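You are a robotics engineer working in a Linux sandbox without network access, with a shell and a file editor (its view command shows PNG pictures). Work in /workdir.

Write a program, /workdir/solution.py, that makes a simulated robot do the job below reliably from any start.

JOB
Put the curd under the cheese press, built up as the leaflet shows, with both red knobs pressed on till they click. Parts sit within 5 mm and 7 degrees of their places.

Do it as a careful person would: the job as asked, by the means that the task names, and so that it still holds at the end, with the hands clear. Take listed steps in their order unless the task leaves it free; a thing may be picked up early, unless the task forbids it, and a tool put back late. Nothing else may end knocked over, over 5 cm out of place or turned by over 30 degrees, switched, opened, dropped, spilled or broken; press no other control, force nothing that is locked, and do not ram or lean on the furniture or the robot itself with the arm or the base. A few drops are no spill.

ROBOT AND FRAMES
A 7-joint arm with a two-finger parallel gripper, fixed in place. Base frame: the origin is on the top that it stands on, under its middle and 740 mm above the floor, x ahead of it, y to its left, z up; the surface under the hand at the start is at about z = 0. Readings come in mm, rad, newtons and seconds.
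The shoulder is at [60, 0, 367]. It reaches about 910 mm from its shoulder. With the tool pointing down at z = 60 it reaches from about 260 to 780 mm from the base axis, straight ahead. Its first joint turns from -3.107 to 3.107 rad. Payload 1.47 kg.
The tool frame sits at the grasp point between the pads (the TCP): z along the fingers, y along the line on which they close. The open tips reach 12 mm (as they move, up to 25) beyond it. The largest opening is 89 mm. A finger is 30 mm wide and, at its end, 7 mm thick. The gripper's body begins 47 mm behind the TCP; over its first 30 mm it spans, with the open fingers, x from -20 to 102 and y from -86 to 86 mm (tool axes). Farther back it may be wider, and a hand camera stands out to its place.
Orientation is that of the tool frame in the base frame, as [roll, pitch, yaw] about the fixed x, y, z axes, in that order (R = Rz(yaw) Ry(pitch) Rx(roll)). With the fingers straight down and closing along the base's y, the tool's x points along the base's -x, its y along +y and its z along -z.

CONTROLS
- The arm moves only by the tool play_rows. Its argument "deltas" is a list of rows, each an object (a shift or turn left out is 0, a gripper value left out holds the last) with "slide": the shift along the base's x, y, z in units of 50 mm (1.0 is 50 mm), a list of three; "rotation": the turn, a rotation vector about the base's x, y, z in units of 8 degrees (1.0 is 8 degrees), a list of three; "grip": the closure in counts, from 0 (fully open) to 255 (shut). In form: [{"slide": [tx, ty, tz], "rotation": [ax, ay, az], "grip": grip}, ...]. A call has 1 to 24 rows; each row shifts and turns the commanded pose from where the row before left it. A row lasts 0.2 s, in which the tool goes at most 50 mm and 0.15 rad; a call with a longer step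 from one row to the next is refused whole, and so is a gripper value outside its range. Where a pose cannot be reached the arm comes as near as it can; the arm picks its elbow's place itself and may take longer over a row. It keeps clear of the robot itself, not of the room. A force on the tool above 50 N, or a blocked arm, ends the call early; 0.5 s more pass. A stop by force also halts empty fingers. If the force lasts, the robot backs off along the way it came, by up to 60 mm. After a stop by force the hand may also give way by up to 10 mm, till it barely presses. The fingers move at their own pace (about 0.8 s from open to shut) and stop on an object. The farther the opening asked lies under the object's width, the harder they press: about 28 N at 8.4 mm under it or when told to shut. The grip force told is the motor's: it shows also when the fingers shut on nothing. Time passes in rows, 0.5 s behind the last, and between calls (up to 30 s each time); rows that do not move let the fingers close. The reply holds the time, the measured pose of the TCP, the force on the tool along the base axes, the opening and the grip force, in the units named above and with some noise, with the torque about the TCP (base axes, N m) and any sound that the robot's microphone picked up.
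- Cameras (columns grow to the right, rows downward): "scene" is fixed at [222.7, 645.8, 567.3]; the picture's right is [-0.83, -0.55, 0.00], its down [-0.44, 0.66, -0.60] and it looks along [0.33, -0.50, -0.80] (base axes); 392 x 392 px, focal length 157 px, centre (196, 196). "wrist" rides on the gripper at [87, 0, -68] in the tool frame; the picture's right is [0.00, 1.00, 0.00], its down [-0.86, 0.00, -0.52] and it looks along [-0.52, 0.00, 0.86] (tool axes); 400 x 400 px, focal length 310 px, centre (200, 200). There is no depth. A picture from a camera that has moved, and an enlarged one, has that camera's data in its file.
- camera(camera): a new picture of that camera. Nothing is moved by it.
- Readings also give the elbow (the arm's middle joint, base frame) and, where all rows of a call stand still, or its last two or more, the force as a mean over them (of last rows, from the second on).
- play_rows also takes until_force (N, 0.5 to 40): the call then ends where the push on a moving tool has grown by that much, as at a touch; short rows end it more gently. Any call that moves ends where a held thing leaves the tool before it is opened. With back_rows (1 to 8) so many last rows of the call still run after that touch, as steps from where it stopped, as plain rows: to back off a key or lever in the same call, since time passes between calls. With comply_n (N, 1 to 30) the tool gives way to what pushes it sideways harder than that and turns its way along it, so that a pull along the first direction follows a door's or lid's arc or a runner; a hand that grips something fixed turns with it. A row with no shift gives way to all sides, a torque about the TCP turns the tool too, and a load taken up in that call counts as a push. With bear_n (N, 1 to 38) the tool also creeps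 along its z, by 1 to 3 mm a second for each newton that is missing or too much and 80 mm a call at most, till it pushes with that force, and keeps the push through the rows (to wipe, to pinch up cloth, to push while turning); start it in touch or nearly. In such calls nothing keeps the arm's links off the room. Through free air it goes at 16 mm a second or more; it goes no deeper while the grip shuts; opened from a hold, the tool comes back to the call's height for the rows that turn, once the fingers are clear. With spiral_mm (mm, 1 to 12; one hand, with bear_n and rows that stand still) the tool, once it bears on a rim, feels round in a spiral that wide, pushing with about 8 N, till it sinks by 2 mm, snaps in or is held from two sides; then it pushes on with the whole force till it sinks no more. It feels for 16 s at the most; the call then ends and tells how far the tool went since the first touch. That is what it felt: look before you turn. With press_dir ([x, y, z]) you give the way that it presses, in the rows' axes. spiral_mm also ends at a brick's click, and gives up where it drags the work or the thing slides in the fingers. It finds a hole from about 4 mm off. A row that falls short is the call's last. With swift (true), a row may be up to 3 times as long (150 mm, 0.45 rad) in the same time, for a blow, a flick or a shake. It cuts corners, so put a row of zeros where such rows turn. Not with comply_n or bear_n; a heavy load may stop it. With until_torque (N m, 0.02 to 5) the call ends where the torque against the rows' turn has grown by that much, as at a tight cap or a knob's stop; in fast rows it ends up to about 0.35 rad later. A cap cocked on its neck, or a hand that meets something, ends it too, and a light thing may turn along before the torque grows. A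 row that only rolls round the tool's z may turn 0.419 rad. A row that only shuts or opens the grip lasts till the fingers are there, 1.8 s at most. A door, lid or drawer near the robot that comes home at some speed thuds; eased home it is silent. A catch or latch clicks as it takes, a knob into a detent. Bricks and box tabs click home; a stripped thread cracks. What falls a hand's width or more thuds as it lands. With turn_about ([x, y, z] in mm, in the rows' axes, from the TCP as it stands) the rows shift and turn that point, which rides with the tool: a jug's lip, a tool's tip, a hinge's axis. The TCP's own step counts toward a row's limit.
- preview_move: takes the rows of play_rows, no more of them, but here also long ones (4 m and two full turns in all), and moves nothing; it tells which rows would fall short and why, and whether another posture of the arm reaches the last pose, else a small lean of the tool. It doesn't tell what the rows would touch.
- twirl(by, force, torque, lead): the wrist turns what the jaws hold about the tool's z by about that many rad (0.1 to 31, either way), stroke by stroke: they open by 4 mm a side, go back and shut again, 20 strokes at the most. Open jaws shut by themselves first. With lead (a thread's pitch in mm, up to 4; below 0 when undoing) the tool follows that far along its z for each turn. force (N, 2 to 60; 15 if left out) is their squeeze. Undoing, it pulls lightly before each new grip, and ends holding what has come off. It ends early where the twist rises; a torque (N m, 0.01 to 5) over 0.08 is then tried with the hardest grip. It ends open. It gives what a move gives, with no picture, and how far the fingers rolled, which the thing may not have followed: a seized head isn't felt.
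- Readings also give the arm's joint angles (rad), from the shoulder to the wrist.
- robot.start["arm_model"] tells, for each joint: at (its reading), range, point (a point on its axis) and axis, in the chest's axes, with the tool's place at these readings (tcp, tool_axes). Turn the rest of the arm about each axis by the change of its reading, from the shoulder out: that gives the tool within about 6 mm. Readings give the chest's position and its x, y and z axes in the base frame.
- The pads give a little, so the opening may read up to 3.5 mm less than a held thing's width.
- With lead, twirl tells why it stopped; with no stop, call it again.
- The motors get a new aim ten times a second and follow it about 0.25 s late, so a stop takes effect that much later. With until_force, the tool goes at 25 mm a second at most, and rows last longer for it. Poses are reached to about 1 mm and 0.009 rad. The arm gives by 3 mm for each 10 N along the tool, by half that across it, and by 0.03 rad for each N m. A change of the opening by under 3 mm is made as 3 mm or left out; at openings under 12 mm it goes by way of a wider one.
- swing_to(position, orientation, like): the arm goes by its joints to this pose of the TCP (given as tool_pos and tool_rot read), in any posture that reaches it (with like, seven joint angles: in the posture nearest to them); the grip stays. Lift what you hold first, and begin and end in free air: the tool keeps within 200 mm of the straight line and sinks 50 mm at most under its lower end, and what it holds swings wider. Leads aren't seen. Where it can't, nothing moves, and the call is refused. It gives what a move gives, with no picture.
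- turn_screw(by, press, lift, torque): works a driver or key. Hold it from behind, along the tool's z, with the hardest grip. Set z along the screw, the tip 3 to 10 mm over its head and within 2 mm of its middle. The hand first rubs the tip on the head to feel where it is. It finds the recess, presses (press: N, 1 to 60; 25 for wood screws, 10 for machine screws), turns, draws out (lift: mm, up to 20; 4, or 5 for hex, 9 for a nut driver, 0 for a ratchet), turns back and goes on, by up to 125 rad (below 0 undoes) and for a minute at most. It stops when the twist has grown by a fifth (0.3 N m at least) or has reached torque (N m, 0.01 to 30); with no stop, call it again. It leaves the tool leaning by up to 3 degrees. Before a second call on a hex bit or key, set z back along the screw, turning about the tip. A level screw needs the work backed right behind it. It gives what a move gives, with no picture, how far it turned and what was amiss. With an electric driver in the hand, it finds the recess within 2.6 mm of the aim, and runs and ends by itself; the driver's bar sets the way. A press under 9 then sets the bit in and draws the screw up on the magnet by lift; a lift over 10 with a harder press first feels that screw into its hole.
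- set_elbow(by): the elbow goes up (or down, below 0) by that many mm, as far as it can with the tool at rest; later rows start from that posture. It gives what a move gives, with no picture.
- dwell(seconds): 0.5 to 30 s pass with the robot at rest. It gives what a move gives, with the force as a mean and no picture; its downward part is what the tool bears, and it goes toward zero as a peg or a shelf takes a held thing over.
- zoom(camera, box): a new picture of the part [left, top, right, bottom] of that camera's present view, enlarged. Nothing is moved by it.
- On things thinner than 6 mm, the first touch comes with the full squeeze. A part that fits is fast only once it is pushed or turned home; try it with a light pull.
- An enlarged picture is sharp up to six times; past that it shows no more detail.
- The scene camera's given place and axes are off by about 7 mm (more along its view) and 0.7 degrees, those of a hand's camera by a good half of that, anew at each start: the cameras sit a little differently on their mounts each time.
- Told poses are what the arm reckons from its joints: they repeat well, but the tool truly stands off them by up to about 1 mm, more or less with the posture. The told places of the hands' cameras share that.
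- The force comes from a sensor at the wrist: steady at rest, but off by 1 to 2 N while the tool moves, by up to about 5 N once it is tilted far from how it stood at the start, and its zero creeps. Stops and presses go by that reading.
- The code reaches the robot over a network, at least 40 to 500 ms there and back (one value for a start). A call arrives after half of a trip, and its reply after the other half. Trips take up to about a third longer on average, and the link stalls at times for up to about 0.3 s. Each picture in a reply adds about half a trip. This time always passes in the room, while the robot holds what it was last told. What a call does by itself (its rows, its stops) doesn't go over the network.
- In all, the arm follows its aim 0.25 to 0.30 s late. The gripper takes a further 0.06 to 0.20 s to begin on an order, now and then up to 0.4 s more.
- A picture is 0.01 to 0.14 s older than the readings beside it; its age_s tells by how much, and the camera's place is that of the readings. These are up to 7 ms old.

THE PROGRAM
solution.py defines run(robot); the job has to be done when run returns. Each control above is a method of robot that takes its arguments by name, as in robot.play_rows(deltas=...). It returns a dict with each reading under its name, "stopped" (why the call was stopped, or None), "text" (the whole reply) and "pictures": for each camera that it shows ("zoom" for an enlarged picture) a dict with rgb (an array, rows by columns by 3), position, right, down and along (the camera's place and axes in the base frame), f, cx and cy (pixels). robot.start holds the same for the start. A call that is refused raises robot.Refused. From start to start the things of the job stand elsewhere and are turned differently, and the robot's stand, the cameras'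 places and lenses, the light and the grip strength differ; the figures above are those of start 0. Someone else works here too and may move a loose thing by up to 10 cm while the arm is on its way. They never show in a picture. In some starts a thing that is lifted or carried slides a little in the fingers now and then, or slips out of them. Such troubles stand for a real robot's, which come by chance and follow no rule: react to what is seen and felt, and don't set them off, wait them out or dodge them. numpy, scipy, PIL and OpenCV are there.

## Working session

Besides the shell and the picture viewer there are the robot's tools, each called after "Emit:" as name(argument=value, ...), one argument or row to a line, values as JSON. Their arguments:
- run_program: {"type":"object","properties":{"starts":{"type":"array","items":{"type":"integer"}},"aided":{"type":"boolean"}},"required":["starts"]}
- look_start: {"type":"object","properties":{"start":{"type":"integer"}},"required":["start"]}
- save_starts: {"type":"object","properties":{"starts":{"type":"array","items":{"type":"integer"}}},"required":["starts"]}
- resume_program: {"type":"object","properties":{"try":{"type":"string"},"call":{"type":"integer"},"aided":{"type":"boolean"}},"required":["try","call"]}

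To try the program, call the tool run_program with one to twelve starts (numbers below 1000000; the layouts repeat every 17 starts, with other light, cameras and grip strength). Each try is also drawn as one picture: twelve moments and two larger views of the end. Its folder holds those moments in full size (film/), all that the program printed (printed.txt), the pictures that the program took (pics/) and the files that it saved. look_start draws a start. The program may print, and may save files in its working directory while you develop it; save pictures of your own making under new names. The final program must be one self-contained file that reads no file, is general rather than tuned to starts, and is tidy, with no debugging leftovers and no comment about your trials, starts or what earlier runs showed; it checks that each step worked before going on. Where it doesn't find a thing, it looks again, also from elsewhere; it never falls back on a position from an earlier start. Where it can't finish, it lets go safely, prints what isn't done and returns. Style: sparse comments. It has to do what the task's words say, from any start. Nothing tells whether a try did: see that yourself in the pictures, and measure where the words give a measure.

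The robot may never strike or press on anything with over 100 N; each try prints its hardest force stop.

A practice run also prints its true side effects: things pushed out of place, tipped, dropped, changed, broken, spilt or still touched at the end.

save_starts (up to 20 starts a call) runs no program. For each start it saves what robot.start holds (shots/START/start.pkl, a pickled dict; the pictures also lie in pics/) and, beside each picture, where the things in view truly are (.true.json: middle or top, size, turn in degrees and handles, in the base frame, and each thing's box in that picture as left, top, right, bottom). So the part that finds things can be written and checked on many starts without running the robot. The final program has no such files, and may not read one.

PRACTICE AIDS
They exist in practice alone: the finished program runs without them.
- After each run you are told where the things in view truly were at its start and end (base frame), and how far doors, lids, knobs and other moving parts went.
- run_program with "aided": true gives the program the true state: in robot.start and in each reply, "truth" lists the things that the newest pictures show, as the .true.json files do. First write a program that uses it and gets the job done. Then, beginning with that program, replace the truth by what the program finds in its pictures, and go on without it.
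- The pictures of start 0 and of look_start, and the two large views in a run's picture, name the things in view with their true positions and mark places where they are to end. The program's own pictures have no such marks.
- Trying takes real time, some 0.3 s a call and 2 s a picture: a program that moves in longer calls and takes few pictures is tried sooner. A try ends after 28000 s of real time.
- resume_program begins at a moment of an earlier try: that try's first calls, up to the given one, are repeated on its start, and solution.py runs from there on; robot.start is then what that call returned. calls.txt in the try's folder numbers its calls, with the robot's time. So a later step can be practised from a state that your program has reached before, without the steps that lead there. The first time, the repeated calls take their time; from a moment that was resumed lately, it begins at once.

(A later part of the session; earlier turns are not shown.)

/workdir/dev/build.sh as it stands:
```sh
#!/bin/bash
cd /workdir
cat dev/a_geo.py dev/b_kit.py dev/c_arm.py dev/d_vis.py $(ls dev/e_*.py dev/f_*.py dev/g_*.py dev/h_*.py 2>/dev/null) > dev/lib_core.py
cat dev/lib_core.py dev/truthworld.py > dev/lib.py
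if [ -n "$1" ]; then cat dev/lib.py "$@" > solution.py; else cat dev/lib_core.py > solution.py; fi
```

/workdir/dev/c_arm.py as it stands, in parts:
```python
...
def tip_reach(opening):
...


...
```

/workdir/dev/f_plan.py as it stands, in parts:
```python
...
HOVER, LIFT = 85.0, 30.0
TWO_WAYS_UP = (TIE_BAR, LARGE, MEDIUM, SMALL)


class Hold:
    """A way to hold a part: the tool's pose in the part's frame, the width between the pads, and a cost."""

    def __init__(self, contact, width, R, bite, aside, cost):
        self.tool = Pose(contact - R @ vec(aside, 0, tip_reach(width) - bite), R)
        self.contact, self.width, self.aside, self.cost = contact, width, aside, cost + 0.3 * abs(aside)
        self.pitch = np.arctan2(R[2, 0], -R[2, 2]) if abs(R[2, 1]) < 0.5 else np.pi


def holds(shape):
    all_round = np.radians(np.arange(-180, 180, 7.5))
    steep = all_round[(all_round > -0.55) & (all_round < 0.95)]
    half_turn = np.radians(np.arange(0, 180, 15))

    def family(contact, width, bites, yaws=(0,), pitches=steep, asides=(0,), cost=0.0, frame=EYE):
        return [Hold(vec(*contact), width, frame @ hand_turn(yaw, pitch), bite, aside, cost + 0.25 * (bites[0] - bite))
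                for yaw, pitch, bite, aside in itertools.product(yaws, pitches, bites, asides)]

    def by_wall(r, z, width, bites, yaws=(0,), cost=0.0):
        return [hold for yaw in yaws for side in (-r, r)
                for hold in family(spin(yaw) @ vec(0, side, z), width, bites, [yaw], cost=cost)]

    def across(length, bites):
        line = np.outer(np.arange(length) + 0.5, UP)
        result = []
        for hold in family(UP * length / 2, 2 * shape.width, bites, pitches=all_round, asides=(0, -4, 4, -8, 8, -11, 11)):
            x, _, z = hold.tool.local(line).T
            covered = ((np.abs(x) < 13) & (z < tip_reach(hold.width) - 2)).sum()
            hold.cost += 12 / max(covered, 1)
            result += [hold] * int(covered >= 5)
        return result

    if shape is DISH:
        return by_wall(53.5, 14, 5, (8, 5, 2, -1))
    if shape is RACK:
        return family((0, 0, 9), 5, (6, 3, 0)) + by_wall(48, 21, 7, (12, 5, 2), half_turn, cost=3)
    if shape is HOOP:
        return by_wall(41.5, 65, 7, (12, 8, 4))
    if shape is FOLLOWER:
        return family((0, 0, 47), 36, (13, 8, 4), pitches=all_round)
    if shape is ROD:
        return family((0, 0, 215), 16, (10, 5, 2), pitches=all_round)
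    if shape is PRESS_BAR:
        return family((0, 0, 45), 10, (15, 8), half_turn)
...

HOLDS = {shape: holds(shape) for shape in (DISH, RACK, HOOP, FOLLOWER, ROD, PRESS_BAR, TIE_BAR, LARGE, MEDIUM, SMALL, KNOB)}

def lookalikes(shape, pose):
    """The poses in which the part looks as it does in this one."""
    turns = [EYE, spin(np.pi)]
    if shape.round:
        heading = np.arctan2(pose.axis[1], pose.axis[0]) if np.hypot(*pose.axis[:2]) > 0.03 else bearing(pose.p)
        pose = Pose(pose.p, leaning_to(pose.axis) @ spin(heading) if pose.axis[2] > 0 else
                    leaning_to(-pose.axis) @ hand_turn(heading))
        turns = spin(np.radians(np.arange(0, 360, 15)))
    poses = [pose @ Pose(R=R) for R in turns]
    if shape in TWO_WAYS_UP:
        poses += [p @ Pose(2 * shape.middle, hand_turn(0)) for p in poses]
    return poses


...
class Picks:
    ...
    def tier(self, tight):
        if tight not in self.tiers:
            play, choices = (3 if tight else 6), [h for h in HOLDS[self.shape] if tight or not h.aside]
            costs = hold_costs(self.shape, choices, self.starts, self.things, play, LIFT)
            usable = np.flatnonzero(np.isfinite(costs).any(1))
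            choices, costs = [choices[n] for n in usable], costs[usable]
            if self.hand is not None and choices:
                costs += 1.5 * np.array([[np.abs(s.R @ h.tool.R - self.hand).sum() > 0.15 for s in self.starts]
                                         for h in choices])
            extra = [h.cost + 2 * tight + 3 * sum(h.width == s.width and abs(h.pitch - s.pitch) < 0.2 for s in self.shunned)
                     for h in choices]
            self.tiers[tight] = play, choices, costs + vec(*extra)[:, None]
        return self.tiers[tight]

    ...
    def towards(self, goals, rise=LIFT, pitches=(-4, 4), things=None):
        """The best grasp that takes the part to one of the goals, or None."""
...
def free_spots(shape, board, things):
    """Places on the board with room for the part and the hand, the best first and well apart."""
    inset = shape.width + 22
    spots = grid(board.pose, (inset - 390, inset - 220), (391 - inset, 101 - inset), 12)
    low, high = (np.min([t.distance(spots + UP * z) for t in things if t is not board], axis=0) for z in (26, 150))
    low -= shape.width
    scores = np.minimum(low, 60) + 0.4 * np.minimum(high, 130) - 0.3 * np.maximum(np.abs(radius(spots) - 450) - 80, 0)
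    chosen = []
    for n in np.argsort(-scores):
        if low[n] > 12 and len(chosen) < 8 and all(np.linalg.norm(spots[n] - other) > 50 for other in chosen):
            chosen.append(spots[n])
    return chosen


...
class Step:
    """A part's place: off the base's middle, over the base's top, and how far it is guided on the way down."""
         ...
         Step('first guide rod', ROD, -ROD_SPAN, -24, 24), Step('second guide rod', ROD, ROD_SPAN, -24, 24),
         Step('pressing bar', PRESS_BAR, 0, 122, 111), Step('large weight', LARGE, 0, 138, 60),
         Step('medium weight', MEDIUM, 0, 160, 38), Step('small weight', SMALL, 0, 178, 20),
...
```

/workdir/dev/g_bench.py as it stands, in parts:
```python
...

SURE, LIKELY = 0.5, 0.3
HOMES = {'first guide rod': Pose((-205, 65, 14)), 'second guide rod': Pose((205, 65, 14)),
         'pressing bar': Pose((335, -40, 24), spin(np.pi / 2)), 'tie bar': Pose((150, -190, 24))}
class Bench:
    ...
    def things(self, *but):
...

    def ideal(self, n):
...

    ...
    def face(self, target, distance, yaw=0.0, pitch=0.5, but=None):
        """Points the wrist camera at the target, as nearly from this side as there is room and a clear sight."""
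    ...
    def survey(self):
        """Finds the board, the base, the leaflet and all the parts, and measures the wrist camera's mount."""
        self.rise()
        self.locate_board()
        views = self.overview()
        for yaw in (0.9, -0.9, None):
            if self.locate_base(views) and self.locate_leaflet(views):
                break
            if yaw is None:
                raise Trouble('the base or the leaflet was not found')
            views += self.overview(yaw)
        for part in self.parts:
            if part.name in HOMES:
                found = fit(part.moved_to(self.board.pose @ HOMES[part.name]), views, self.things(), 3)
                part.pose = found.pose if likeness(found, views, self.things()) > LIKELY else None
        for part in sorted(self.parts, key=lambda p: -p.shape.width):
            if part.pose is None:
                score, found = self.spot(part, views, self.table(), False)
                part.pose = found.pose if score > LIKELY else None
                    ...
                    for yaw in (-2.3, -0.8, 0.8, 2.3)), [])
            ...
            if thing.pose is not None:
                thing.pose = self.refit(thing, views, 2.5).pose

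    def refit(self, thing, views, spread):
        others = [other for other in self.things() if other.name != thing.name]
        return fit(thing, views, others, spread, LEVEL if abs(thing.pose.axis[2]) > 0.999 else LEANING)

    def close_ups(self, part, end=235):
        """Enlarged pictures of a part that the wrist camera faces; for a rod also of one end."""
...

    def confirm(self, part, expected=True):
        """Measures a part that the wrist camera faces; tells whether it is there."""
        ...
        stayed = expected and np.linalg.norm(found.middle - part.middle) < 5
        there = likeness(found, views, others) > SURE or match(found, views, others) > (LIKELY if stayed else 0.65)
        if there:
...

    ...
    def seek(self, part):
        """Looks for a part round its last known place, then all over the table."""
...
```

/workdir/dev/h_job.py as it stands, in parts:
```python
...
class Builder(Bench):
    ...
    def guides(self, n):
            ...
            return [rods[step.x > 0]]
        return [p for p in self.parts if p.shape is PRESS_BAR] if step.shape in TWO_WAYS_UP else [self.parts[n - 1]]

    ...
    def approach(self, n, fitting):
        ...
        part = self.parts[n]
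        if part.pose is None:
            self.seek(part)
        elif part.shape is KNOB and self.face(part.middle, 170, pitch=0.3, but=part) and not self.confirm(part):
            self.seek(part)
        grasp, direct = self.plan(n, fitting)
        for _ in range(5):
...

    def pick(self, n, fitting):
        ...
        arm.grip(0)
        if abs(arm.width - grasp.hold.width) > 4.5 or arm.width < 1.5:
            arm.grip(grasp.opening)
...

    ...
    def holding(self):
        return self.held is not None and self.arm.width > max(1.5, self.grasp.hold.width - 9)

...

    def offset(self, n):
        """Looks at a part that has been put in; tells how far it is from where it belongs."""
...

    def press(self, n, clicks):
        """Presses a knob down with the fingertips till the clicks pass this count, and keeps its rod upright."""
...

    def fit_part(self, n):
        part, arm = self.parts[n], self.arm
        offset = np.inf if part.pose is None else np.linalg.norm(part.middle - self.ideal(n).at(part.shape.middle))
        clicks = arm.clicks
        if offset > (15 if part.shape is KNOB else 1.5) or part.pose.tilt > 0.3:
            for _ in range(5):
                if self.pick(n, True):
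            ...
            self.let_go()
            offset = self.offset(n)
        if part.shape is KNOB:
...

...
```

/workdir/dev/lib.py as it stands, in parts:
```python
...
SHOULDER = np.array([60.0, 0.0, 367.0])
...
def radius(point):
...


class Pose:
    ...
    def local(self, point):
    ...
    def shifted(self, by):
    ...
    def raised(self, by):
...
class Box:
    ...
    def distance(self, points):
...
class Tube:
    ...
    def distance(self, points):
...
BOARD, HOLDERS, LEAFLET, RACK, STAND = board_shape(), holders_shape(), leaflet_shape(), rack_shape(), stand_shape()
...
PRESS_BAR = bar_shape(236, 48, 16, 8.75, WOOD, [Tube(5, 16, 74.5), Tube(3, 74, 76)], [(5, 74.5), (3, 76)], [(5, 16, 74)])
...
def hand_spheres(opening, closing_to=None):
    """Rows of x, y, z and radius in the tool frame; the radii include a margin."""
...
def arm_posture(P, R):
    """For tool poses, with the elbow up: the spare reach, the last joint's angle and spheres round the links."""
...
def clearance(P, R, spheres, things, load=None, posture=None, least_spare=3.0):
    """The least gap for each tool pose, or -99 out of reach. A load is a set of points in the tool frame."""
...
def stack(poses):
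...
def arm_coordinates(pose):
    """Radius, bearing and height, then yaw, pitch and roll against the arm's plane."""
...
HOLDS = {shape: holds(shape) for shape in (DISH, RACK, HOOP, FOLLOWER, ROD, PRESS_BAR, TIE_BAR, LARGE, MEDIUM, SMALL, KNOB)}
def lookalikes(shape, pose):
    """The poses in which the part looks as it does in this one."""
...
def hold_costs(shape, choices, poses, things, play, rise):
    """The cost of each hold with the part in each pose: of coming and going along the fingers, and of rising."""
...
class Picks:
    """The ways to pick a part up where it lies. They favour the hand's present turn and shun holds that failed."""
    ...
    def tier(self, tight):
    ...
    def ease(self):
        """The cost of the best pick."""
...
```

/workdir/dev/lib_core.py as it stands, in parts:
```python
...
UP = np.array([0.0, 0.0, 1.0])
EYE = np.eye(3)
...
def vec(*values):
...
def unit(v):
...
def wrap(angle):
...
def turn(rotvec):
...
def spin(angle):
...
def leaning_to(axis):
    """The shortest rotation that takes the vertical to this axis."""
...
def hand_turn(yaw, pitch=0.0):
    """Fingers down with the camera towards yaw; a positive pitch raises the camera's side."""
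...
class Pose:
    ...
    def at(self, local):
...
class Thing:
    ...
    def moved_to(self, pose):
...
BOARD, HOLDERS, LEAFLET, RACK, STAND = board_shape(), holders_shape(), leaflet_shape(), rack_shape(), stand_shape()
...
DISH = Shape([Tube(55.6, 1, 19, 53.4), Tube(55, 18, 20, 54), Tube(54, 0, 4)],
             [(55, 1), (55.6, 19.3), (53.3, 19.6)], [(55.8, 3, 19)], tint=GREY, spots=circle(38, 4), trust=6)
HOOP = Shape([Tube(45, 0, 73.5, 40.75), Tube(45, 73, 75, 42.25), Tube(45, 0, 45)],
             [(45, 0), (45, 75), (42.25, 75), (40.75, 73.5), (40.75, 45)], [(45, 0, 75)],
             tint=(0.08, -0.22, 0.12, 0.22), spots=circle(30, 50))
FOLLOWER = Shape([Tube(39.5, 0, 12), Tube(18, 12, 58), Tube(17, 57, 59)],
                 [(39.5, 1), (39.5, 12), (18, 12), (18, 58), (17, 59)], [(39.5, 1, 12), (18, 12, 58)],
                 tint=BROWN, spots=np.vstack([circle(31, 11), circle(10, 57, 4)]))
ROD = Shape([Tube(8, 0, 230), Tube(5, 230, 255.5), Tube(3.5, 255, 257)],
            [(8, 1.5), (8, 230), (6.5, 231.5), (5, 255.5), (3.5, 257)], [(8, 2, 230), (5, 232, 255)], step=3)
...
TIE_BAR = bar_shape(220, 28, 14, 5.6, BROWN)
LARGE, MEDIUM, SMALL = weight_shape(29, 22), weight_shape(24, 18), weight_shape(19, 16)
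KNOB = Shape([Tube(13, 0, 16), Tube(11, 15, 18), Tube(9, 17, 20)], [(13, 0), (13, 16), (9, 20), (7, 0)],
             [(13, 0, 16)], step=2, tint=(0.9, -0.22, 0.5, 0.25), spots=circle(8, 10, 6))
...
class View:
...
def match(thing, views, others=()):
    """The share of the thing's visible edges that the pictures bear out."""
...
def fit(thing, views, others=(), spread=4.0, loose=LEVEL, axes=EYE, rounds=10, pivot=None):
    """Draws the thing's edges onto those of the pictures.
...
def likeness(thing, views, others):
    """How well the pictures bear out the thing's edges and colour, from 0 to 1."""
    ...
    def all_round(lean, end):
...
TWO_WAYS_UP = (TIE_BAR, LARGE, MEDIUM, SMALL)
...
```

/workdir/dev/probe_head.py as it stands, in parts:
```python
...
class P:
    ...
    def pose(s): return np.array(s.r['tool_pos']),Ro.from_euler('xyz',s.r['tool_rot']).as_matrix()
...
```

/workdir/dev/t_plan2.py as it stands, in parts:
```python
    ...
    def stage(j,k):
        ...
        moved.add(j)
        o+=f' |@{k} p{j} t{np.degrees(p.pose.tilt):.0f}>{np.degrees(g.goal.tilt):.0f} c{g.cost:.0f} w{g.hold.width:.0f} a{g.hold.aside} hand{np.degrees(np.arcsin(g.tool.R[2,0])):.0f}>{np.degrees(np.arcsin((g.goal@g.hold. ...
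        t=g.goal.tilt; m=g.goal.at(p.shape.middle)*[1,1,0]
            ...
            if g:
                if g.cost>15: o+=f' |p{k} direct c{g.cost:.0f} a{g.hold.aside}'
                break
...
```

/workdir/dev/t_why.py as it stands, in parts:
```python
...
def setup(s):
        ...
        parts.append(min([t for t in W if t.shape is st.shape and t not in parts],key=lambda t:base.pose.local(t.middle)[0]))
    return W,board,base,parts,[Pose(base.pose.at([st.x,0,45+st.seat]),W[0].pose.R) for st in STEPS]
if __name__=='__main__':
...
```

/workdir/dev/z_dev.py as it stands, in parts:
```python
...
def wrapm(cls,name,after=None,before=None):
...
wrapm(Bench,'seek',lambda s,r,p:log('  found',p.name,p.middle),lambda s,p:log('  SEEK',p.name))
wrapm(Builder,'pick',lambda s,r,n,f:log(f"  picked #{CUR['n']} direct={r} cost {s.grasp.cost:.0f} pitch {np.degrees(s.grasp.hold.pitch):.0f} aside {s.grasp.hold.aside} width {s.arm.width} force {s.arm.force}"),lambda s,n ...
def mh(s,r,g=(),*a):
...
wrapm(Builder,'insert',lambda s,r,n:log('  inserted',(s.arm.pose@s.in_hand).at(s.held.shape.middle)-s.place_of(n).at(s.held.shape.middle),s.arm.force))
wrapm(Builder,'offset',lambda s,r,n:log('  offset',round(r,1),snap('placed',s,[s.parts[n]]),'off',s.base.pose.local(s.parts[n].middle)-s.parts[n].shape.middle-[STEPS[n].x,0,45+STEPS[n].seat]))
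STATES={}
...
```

```bash
cd /workdir/dev; cat > ed.py <<'E'
class Ed:
    def __init__(s,f): s.f=f; s.t=open(f).read()
    def rep(s,a,b):
        assert a in s.t,a
        s.t=s.t.replace(a,b); return s
    def between(s,a,b,new):
        i=s.t.index(a); j=s.t.index(b,i) if b else len(s.t); s.t=s.t[:i]+new+s.t[j:]; return s
    def __enter__(s): return s
    def __exit__(s,e,*a):
        if e is None: open(s.f,'w').write(s.t)
E
python - <<'E'
from ed import Ed
with Ed('h_job.py') as e:
    e.between("    def offset(self, n):","    def press(",'''    def misplacement(self, n):
        """How far a part is from where it belongs, going by the last look; sitting askew adds to it."""
        part, goal = self.parts[n], self.ideal(n)
        askew = min(part.pose.tilt, np.pi - part.pose.tilt) if part.shape in TWO_WAYS_UP else part.pose.tilt
        if not part.shape.round:
            askew = max(askew, abs(wrap(2 * (part.pose.yaw - goal.yaw))) / 2)
        return np.linalg.norm(part.middle - goal.at(part.shape.middle)) + 100 * max(0.0, askew - 0.07)

    def check_place(self, n):
        """Looks at a part that has been put in; tells its misplacement."""
        part = self.parts[n]
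        views, others = self.close_ups(part), self.things(part)
        if part.shape is ROD:
            found = fit(part.moved_to(self.ideal(n)), views, others, 3, (0.1, 0.1, 0.1, 0.05, 0.05, 1), pivot=UP * 10)
        else:
            found = fit(part, views, others, 3, (10, 10, 1.5, 0.05, 0.05, 0.1))
        if match(found, views, others) > LIKELY:
            part.pose = found.pose
        else:
            self.seek(part)
        return self.misplacement(n)

''')
    e.rep('''        offset = np.inf if part.pose is None else np.linalg.norm(part.middle - self.ideal(n).at(part.shape.middle))
        clicks = arm.clicks
        if offset > (15 if part.shape is KNOB else 1.5) or part.pose.tilt > 0.3:
''','''        if part.pose is None:
            self.seek(part)
        offset, clicks = self.misplacement(n), arm.clicks
        if offset > (15 if part.shape is KNOB else 2):
''')
    e.rep("self.offset(n)","self.check_place(n)")
    e.rep('''        if part.pose is None:
            self.seek(part)
        elif part.shape is KNOB and self.face''','''        if part.shape is KNOB and self.face''')
with Ed('g_bench.py') as e:
    e.rep('''        there = likeness(found, views, others) > SURE or''','''        sure = SURE if part.name in HOMES else SURE - 0.12
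        there = likeness(found, views, others) > sure or''')
    e.rep("SURE, LIKELY = 0.5, 0.3","SURE, LIKELY = 0.52, 0.3")
    e.rep('''                thing.pose = self.refit(thing, views, 2.5).pose
''','''                thing.pose = self.refit(thing, views, 2.5).pose
        for part in self.parts:
            if part.pose and part.pose.tilt > 0.1 and self.face(part.middle, 150 + part.shape.reach, pitch=0.3, but=part):
                self.confirm(part)
''')
with Ed('z_dev.py') as e:
    e.rep("wrapm(Builder,'offset',","wrapm(Builder,'check_place',")
E
./build.sh dev/z_dev.py; python t_plan2.py 0 1 5 7 8 11 2>&1 | cut -c1-600
```

```text
0 34s
1 27s
5 [[ 7.  7. 15.] 16] |@4 p7 t0>180 c11 w58 a0 hand23>23 at[-339. -169.] 1s [[ 6.  6. 12. 12.] 12] |@4 p12 t0>0 c9 w26 a0 hand0>0 at[-343.  -65.] 0s 34s
7 |@7 p7 t19>0 c24 w58 a-8 hand35>53 at[-339. -169.] 3s 47s
8 |@6 p6 none 0s FAIL6 |@11 p11 none 1s FAIL11 40s
11 |@12 p12 t180>90 c23 w26 a-4 hand-30>60 at[229. -82.] 4s |@12 p12 t90>15 c16 w26 a0 hand-37>38 at[247. -39.] 7s 35s
```

```bash
cd /workdir/dev; cat > t8b.py <<'E'
from t_why import *
import lib
W,board,base,parts,goals=setup(8)
for q,g in zip(parts[:6],goals): q.pose=g
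p=parts[6]; O=[t for t in W if t is not p]; print(p.pose.p,radius(p.pose.p))
for h in HOLDS[PRESS_BAR]:
  for x in lookalikes(p.shape,p.pose):
    T=x@h.tool; P,R=stack([T,T.shifted(-85*T.axis),T.raised(30)]); sp,tw,*_=arm_posture(P,R)
    if sp.min()>-8 and h.cost<.1: print(np.degrees(h.pitch).round(),arm_coordinates(T)[3:],sp,tw,clearance(P,R,hand_spheres(22,10),O,least_spare=-20))
print(Picks(p,O).ease())
E
python t8b.py | head -40
```

```text
[491. 699.  24.] 821.195470031344
38.0 [-0.76 -0.65  0.  ] [-7.7  29.26 -3.02] [1.22 1.41 1.19] [10.73 17.11 11.67]
45.0 [-0.76 -0.79  0.  ] [ 0.82 40.19  5.32] [1.4  1.66 1.44] [11.37 17.99 12.83]
53.0 [-0.76 -0.92  0.  ] [ 4.96 46.8  10.39] [1.65 1.89 1.66] [12.36 17.91 12.88]
-30.0 [2.64 0.52 0.  ] [-1.87 39.6   2.18] [-2.38 -2.23 -2.37] [10.96 19.42 12.79]
30.0 [-0.5  -0.52  0.  ] [-1.87 39.6   2.18] [0.76 0.92 0.77] [10.96 19.42 12.79]
38.0 [-0.5  -0.65 -0.  ] [11.54 54.81 16.57] [1.04 1.22 1.03] [12.86 21.67 13.5 ]
45.0 [-0.5  -0.79  0.  ] [19.25 51.61 25.2 ] [1.35 1.59 1.33] [13.05 22.58 14.06]
53.0 [-0.5  -0.92  0.  ] [22.54 34.27 29.2 ] [1.69 1.83 1.67] [13.14 22.86 14.26]
-30.0 [2.91 0.52 0.  ] [ 8.47 24.01 12.97] [-2.72 -2.64 -2.72] [-3.04 20.32  8.52]
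30.0 [-0.23 -0.52  0.  ] [ 8.47 57.2  12.97] [0.42 0.5  0.42] [-3.04 20.32  8.52]
38.0 [-0.23 -0.65  0.  ] [23.51 52.42 29.34] [0.63 0.79 0.61] [-6.68  7.51 -3.68]
45.0 [-0.23 -0.79  0.  ] [30.   45.01 37.3 ] [0.99 1.36 0.96] [-12.05  12.32 -10.83]
53.0 [-0.24 -0.92  0.  ] [23.8  49.03 23.73] [-0.34 -0.44 -0.37] [12.79 10.31 13.12]
30.0 [ 0.03 -0.52  0.  ] [11.59 59.61 16.25] [-0.06 -0.07 -0.05] [-14.48  -6.64 -11.48]
38.0 [ 0.03 -0.65  0.  ] [28.05 57.88 34.15] [-0.09 -0.11 -0.08] [-23.06  -0.13 -23.24]
45.0 [ 0.03 -0.79  0.  ] [38.7  56.1  46.35] [-0.08  0.06 -0.1 ] [-23.22   7.51 -22.07]
53.0 [ 0.03 -0.92  0.  ] [42.51 59.02 51.82] [0.08 0.05 0.08] [-30.24  14.3  -30.24]
-30.0 [-2.85  0.52  0.  ] [ 6.75 34.55 11.17] [2.63 2.53 2.63] [-25.25 -21.14 -23.53]
30.0 [ 0.29 -0.52  0.  ] [ 6.75 54.2  11.17] [-0.51 -0.61 -0.51] [-25.25 -21.14 -23.53]
38.0 [ 0.29 -0.65  0.  ] [21.39 52.55 27.11] [-0.74 -0.92 -0.72] [-25.44   1.   -26.86]
45.0 [ 0.29 -0.79  0.  ] [27.7  47.08 34.57] [-1.12 -1.44 -1.09] [  1.73 -29.22   1.62]
53.0 [ 0.29 -0.92  0.  ] [27.44 44.32 33.6 ] [-1.59  0.57 -1.59] [-18.68 -42.21 -18.68]
-30.0 [-2.59  0.52  0.  ] [-5.21 34.42 -1.12] [2.3  2.16 2.32] [-40.68 -23.93 -37.18]
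30.0 [ 0.56 -0.52  0.  ] [-5.21 34.42 -1.12] [-0.84 -0.98 -0.82] [-40.68 -23.93 -37.18]
38.0 [ 0.56 -0.65  0.  ] [ 8.03 53.87 12.87] [-1.09 -1.27 -1.08] [-43.31 -30.26 -43.56]
45.0 [ 0.56 -0.79  0.  ] [15.95 52.62 21.64] [-1.39 -1.61 -1.37] [-36.99 -20.54 -38.16]
53.0 [ 0.56 -0.92  0.  ] [19.96 45.53 26.32] [-1.7  -1.9  -1.68] [-22.88 -26.82 -23.95]
45.0 [ 0.82 -0.79  0.  ] [-5.4  31.32 -0.18] [-1.43 -1.66 -1.41] [-27.27 -19.17 -26.28]
53.0 [ 0.82 -0.92  0.  ] [-0.53 37.13  4.57] [-1.59 -1.87 -1.63] [-33.5  -12.11 -35.96]
6.457450597327148
```

```bash
cd /workdir/dev; cat > t8b.py <<'E'
from t_why import *
import lib
W,board,base,parts,goals=setup(8)
for q,g in zip(parts[:6],goals): q.pose=g
p=parts[6]; O=[t for t in W if t is not p]
play,ch,co=Picks(p,O).tier(False)
for h,c in zip(ch,co):
  if h.cost<.1:
   for x in lookalikes(p.shape,goals[6]):
    T=x@h.tool; P,R=stack([T,T.shifted(-85*T.axis),T.raised(136)]); sp,tw,L,rad=arm_posture(P,R); S=hand_spheres(22,10)
    pts=np.vstack([T.at(S[:,:3]),L[0]]); rr=np.r_[S[:,3],rad]
    d=min([((t.distance(pts)-rr).min().round(1),t.name[:7],int((t.distance(pts)-rr).argmin())) for t in O])
    print(np.degrees(h.pitch).round(),c.min().round(),arm_coordinates(T)[3:5],sp.round(),clearance(P,R,S,O,least_spare=-200).round(),d[1:])
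E
python t8b.py | head -40
```

```text
53.0 13.0 [ 1.08 -0.92] [56. 58. 58.] [-32.  -8.  40.] ('guide r', 30)
53.0 13.0 [-2.08 -0.92] [43. -4. 26.] [-32.  -8.  32.] ('guide r', 30)
38.0 7.0 [ 1.34 -0.65] [58. 59. 59.] [-3. 21. 40.] ('guide r', 30)
38.0 7.0 [-1.82 -0.65] [58. 60. 60.] [-3. 21. 40.] ('guide r', 30)
45.0 6.0 [ 1.35 -0.79] [58. 59. 59.] [-13.  13.  40.] ('guide r', 30)
45.0 6.0 [-1.82 -0.79] [54. 59. 60.] [-13.  13.  40.] ('guide r', 30)
53.0 7.0 [ 1.35 -0.92] [58. 59. 59.] [-17.   9.  40.] ('guide r', 30)
53.0 7.0 [-1.82 -0.92] [50. 50. 59.] [-17.   9.  40.] ('guide r', 30)
53.0 7.0 [ 1.61 -0.92] [55. 60. 60.] [ 4. 32. 40.] ('guide r', 26)
53.0 7.0 [-1.56 -0.92] [56. 60. 60.] [ 4. 32. 40.] ('guide r', 26)
```

```bash
cd /workdir/dev; python - <<'E'
from ed import Ed
with Ed('f_plan.py') as e:
    e.rep("half_turn = np.radians(np.arange(0, 180, 15))\n","half_turn = all_round[24:]\n")
    e.rep("(12, 5, 2), half_turn, cost=3)","(12, 5, 2), half_turn[::2], cost=3)")
    e.rep("Step('pressing bar', PRESS_BAR, 0, 122, 111)","Step('pressing bar', PRESS_BAR, 0, 122, 111, (-0.55, 0.95))")
    e.rep('''    inset = shape.width + 22
''','''    room = min(shape.width, 56)
    inset = room + 22
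''')
    e.rep("    low -= shape.width\n","    low -= room\n")
    e.rep('''        if shape in TWO_WAYS_UP:
            goals += [goal @ Pose(2 * shape.middle, hand_turn(0)) for goal in goals]
        grasp = picks.towards(goals)
''','''        goals = [goal for goal in goals
                 if all(t.distance(goal.at(shape.skin)).min() > 8 for t in picks.things if t.shape is not BOARD)]
        if shape in TWO_WAYS_UP:
            goals += [goal @ Pose(2 * shape.middle, hand_turn(0)) for goal in goals]
        grasp = picks.towards(goals)
''')
    e.rep("TWO_WAYS_UP = (TIE_BAR, LARGE, MEDIUM, SMALL)","WEIGHTS = (LARGE, MEDIUM, SMALL)\nTWO_WAYS_UP = (TIE_BAR, *WEIGHTS)")
with Ed('h_job.py') as e:
    e.rep("if step.shape in TWO_WAYS_UP else [self.parts[n - 1]]","if step.shape in WEIGHTS else [self.parts[n - 1]]")
with Ed('t_why.py') as e:
    e.rep("    return W,board,base,parts,[","    if s==8: k=parts[11]; R=leaning_to([t for t in W if t.shape is LEAFLET][0].pose.R@unit(vec(.57,-.82,0))); k.pose=Pose(k.middle-R@KNOB.middle,R)\n    return W,board,base,parts,[")
E
./build.sh dev/z_dev.py; python t_plan2.py 8 2 3 4 6 9 10 12 13 14 15 16 2>&1 | cut -c1-600
```

```text
8 |@11 p11 t90>26 c38 w26 a-11 hand-0>64 at[-251.  -99.] 2s 42s
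2 |@1 p1 t0>0 c15 w7 a0 hand30>30 at[-305.  -38.] 1s |@1 p1 none 0s FAIL1 20s
3 |@12 p12 t90>90 c17 w26 a8 hand-23>-23 at[-365. -184.] 2s |@12 p12 t90>15 c15 w26 a0 hand-37>38 at[-356. -183.] 7s 40s
4 |p12 direct c16 a11 48s
6 [[ 7.  7. 14.] 14] |@4 p7 t0>0 c12 w58 a0 hand22>22 at[-339.   23.] 1s |@12 p12 t134>107 c14 w26 a0 hand-8>-35 at[-341.  -29.] 4s |@12 p12 t90>15 c19 w26 a-8 hand-15>60 at[-333.  -27.] 6s 43s
9 22s
10 |p1 direct c22 a0 |@12 p12 t90>15 c15 w26 a0 hand-38>38 at[ 342. -183.] 3s 22s
12 [[26. 26.] inf] |@6 p12 t0>0 c30 w26 a-11 hand30>30 at[-355. -185.] 2s [[14.] inf] |@7 p11 t0>0 c19 w26 a-4 hand30>30 at[ -67. -185.] 2s 62s
13 |@12 p12 t180>107 c18 w26 a0 hand-15>58 at[-362. -179.] 5s |@12 p12 t90>15 c15 w26 a0 hand-37>38 at[-354. -183.] 8s 44s
14 [[ 6.  6. 11. 11.] 12] |@4 p11 t0>0 c9 w26 a0 hand0>0 at[-355. -185.] 0s |@12 p12 t38>15 c27 w26 a-11 hand39>60 at[-357. -183.] 1s 47s
15 |p9 direct c15 a4 |@11 p11 t90>26 c36 w26 a-4 hand7>72 at[-323. -173.] 2s |@12 p12 t180>90 c24 w26 a-4 hand-30>60 at[-243. -167.] 3s |@12 p12 t90>15 c16 w26 a0 hand-37>38 at[-237. -171.] 7s 42s
16 30s
```

```bash
cd /workdir/dev; cat > t8b.py <<'E'
from t_why import *
import lib
for s in (2,10):
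  W,board,base,parts,goals=setup(s); k=1
  for q,g in zip(parts[:k],goals): q.pose=g
  p=parts[k]; O=[t for t in W if t is not p]; print(s,radius(p.middle),radius(goals[k].p),board.pose.local(SHOULDER),board.pose.local(p.middle),np.degrees(p.pose.yaw-board.pose.yaw))
  H=HOLDS[RACK]; c=hold_costs(RACK,H,lookalikes(RACK,goals[k]),O,6,41).min(1); c2=hold_costs(RACK,H,lookalikes(RACK,p.pose),O,6,30).min(1)
  print(np.isfinite(c).sum(),np.isfinite(c2).sum())
  for n in np.argsort(c)[:8]: h=H[n]; print(h.width,h.contact,np.degrees(h.pitch).round(),h.cost,c[n].round(1),c2[n].round(1))
  for h in H[:36]:
   if h.cost==0 and abs(h.pitch)<.3:
    for x in lookalikes(p.shape,goals[k]):
     T=x@h.tool; P,R=stack([T,T.shifted(-85*T.axis),T.raised(41)]); sp,tw,L,rad=arm_posture(P,R); S=hand_spheres(17,5)
     pts=np.vstack([T.at(S[:,:3]),L[0]]); rr=np.r_[S[:,3],rad]
     d=min([((t.distance(pts)-rr).min().round(1),t.name[:7],int((t.distance(pts)-rr).argmin())) for t in O])
     print('  ',np.degrees(h.pitch).round(),arm_coordinates(T)[3:5],sp.round(),tw,clearance(P,R,S,O,least_spare=-200).round(),d[1:])
E
python t8b.py | head -50
```

```text
2 818.8485818513701 458.19319069580246 [386.25 246.47 367.  ] [-347.74 -116.53   27.  ] -13.209763497570806
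39 17
5 [0. 0. 9.] 0.0 1.5 2.6 inf
5 [0. 0. 9.] -7.0 1.5 2.9 inf
5 [0. 0. 9.] 7.0 1.5 3.0 inf
5 [0. 0. 9.] 0.0 0.75 3.0 inf
5 [0. 0. 9.] -15.0 1.5 3.4 inf
5 [0. 0. 9.] -7.0 0.75 3.5 inf
5 [0. 0. 9.] 7.0 0.75 3.5 inf
5 [0. 0. 9.] 15.0 1.5 3.7 inf
   -15.0 [2.57 0.26] [51. 57. 55.] [-1.96 -2.15 -2.1 ] [-1. 40. 40.] ('whey di', 12)
   -15.0 [-0.56  0.26] [59. 60. 60.] [0.38 0.4  0.4 ] [-1. 40. 40.] ('whey di', 12)
   -7.0 [2.57 0.13] [52. 47. 48.] [-2.36 -2.41 -2.4 ] [ 0. 40. 40.] ('whey di', 12)
   -7.0 [-0.57  0.13] [59. 60. 60.] [0.45 0.47 0.46] [ 0. 40. 40.] ('whey di', 12)
   0.0 [2.57 0.  ] [31. 31. 31.] [-2.57 -2.57 -2.57] [ 2. 40. 40.] ('whey di', 8)
   0.0 [-0.57  0.  ] [60. 60. 60.] [0.57 0.57 0.57] [ 2. 40. 40.] ('whey di', 8)
   7.0 [ 2.58 -0.13] [19. 21. 20.] [-2.69 -2.67 -2.68] [ 0. 40. 40.] ('whey di', 8)
   7.0 [-0.57 -0.13] [58. 59. 59.] [0.78 0.73 0.74] [ 0. 40. 40.] ('whey di', 8)
   15.0 [ 2.58 -0.26] [12. 14. 14.] [-2.76 -2.74 -2.74] [-1. 40. 40.] ('whey di', 8)
   15.0 [-0.57 -0.26] [51. 57. 55.] [1.18 0.99 1.04] [-1. 40. 40.] ('whey di', 8)
10 775.9278316957061 469.31972044652036 [358.89 302.42 367.  ] [-223.97 -209.77   27.  ] -89.04431860247712
39 106
5 [0. 0. 9.] 0.0 1.5 2.6 inf
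5 [0. 0. 9.] -7.0 1.5 2.9 inf
5 [0. 0. 9.] 7.0 1.5 3.0 inf
5 [0. 0. 9.] 0.0 0.75 3.1 inf
5 [0. 0. 9.] -15.0 1.5 3.4 inf
5 [0. 0. 9.] -7.0 0.75 3.5 inf
5 [0. 0. 9.] 7.0 0.75 3.6 inf
7 [-33.94  33.94  21.  ] 0.0 5.5 3.7 inf
   -15.0 [2.43 0.26] [53. 57. 55.] [-1.82 -1.99 -1.94] [-1. 40. 40.] ('whey di', 12)
   -15.0 [-0.69  0.26] [59. 60. 59.] [0.48 0.5  0.5 ] [-1. 40. 40.] ('whey di', 12)
   -7.0 [2.44 0.13] [58. 59. 59.] [-2.2  -2.26 -2.25] [ 0. 40. 40.] ('whey di', 12)
   -7.0 [-0.7   0.13] [59. 60. 60.] [0.56 0.58 0.58] [ 0. 40. 40.] ('whey di', 12)
   0.0 [2.44 0.  ] [44. 44. 44.] [-2.44 -2.44 -2.44] [ 2. 40. 40.] ('whey di', 8)
   0.0 [-0.7  0. ] [60. 60. 60.] [0.7 0.7 0.7] [ 2. 40. 40.] ('whey di', 8)
   7.0 [ 2.44 -0.13] [30. 32. 31.] [-2.58 -2.56 -2.57] [ 0. 40. 40.] ('whey di', 8)
   7.0 [-0.7  -0.13] [58. 59. 59.] [0.94 0.88 0.89] [ 0. 40. 40.] ('whey di', 8)
   15.0 [ 2.45 -0.26] [21. 24. 23.] [-2.67 -2.64 -2.65] [-1. 40. 40.] ('whey di', 8)
   15.0 [-0.71 -0.26] [53. 57. 55.] [1.32 1.15 1.2 ] [-1. 40. 40.] ('whey di', 8)
```

```bash
cd /workdir/dev; python - <<'E'
from ed import Ed
with Ed('f_plan.py') as e:
    e.between("class Hold:","HOLDS = {",'''class Hold:
    """A way to hold a part: the tool's pose in the part's frame, the width between the pads, and a cost.

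    The pads meet the contact point so far from their tips (bite) and from their middle (aside)."""

    def __init__(self, contact, width, R, bite, aside, cost, tight=False):
        self.tool = Pose(contact - R @ vec(aside, 0, tip_reach(width) - bite), R)
        self.contact, self.width, self.aside, self.cost, self.tight = contact, width, aside, cost, tight
        self.pitch = np.arctan2(R[2, 0], -R[2, 2]) if abs(R[2, 1]) < 0.5 else np.pi


def holds(shape):
    all_round = np.radians(np.arange(-180, 180, 7.5))
    steep = all_round[(all_round > -0.55) & (all_round < 0.95)]
    half_turn = all_round[24:]

    def family(contact, width, bites, yaws=(0,), pitches=steep, asides=(0,), cost=0.0, frame=EYE):
        return [Hold(vec(*contact), width, frame @ hand_turn(yaw, pitch), bite, aside,
                     cost + 0.25 * (bites[0] - bite) + 0.3 * abs(aside), aside != 0)
                for yaw, pitch, bite, aside in itertools.product(yaws, pitches, bites, asides)]

    def from_above(top, width, depths, yaw=0.0, cost=0.0):
        pad = np.array(list(itertools.product(np.arange(-14.5, 15), [0], -np.arange(0.5, 30))))
        for pitch, depth in itertools.product(steep, depths):
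            R = hand_turn(yaw, pitch)
            under = (pad @ R[2]).min() + depth - 0.5 - pad @ R[2]
            aside, _, z = pad[under > 0].mean(0)
            yield Hold(top - UP * under[under > 0].mean(), width, R, -z, aside, cost + 250 / (under > 0).sum())

    def by_wall(r, z, width, depths, yaws=(0,), cost=0.0):
        return [hold for yaw in yaws for side in (-r, r)
                for hold in from_above(spin(yaw) @ vec(0, side, z), width, depths, yaw, cost)]

    def across(length, bites):
        line = np.outer(np.arange(length) + 0.5, UP)
        result = []
        for hold in family(UP * length / 2, 2 * shape.width, bites, pitches=all_round, asides=(0, -4, 4, -8, 8, -11, 11)):
            x, _, z = hold.tool.local(line).T
            covered = ((np.abs(x) < 13) & (z < tip_reach(hold.width) - 2)).sum()
            hold.cost += 12 / max(covered, 1)
            result += [hold] * int(covered >= 5)
        return result

    if shape is DISH:
        return by_wall(53.8, 20, 4.5, (14, 11, 8))
    if shape is RACK:
        return [*from_above(UP * 14, 5, (10, 8)), *by_wall(48.5, 26, 6, (17, 11, 7), half_turn[::2], 3)]
    if shape is HOOP:
        return by_wall(42, 75, 6, (22, 17, 12))
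    if shape is FOLLOWER:
        return family((0, 0, 47), 36, (13, 8, 4), pitches=all_round)
    if shape is ROD:
        return family((0, 0, 215), 16, (10, 5, 2), pitches=all_round)
    if shape is PRESS_BAR:
        return family((0, 0, 45), 10, (15, 8), half_turn)
    if shape is TIE_BAR:
        return [*from_above(vec(25, 0, 14), 28, (14, 11)), *from_above(UP * 14, 28, (14, 11), cost=3)]
    if shape is KNOB:
        return across(16, (8, 5.5, 3, 0.5, -2)) + family((0, 0, 10), 20, (8, 5, 2), (0, np.pi), [0], (0, -5, 5), 3,
                                                         turn(np.pi / 2 * EYE[0]))
    return across(shape.height, shape.height / 2 - vec(2.5, 5, 7.5, 10))


''')
    e.rep("if tight or not h.aside]","if tight or not h.tight]")
with Ed('h_job.py') as e:
    e.rep("or arm.width < 1.5:","or arm.width < 0.8:")
    e.rep("max(1.5, self.grasp.hold.width - 9)","max(0.8, self.grasp.hold.width - 9)")
with Ed('z_dev.py') as e:
    e.rep("aside {s.grasp.hold.aside}","aside {s.grasp.hold.aside:.0f}")
with Ed('t_plan2.py') as e:
    e.rep("a{g.hold.aside}","a{g.hold.aside:.0f}").rep("if g.cost>15: o+=f' |p{k} direct c{g.cost:.0f}","if g.cost>13: o+=f' |p{k} direct c{g.cost:.0f} p{np.degrees(g.hold.pitch):.0f}")
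E
./build.sh dev/z_dev.py; python t_plan2.py 2 10 0 13 2>&1 | cut -c1-600
```

```text
2 |p1 direct c18 p30 a-10 21s
10 |p1 direct c14 p15 a-6 |@12 p12 t90>15 c15 w26 a0 hand-38>38 at[ 342. -183.] 3s 23s
0 |p7 direct c14 p22 a0 37s
13 |p9 direct c13 p-15 a0 |@12 p12 t180>107 c18 w26 a0 hand-15>58 at[-362. -179.] 5s |@12 p12 t90>15 c15 w26 a0 hand-37>38 at[-354. -183.] 8s 45s
```

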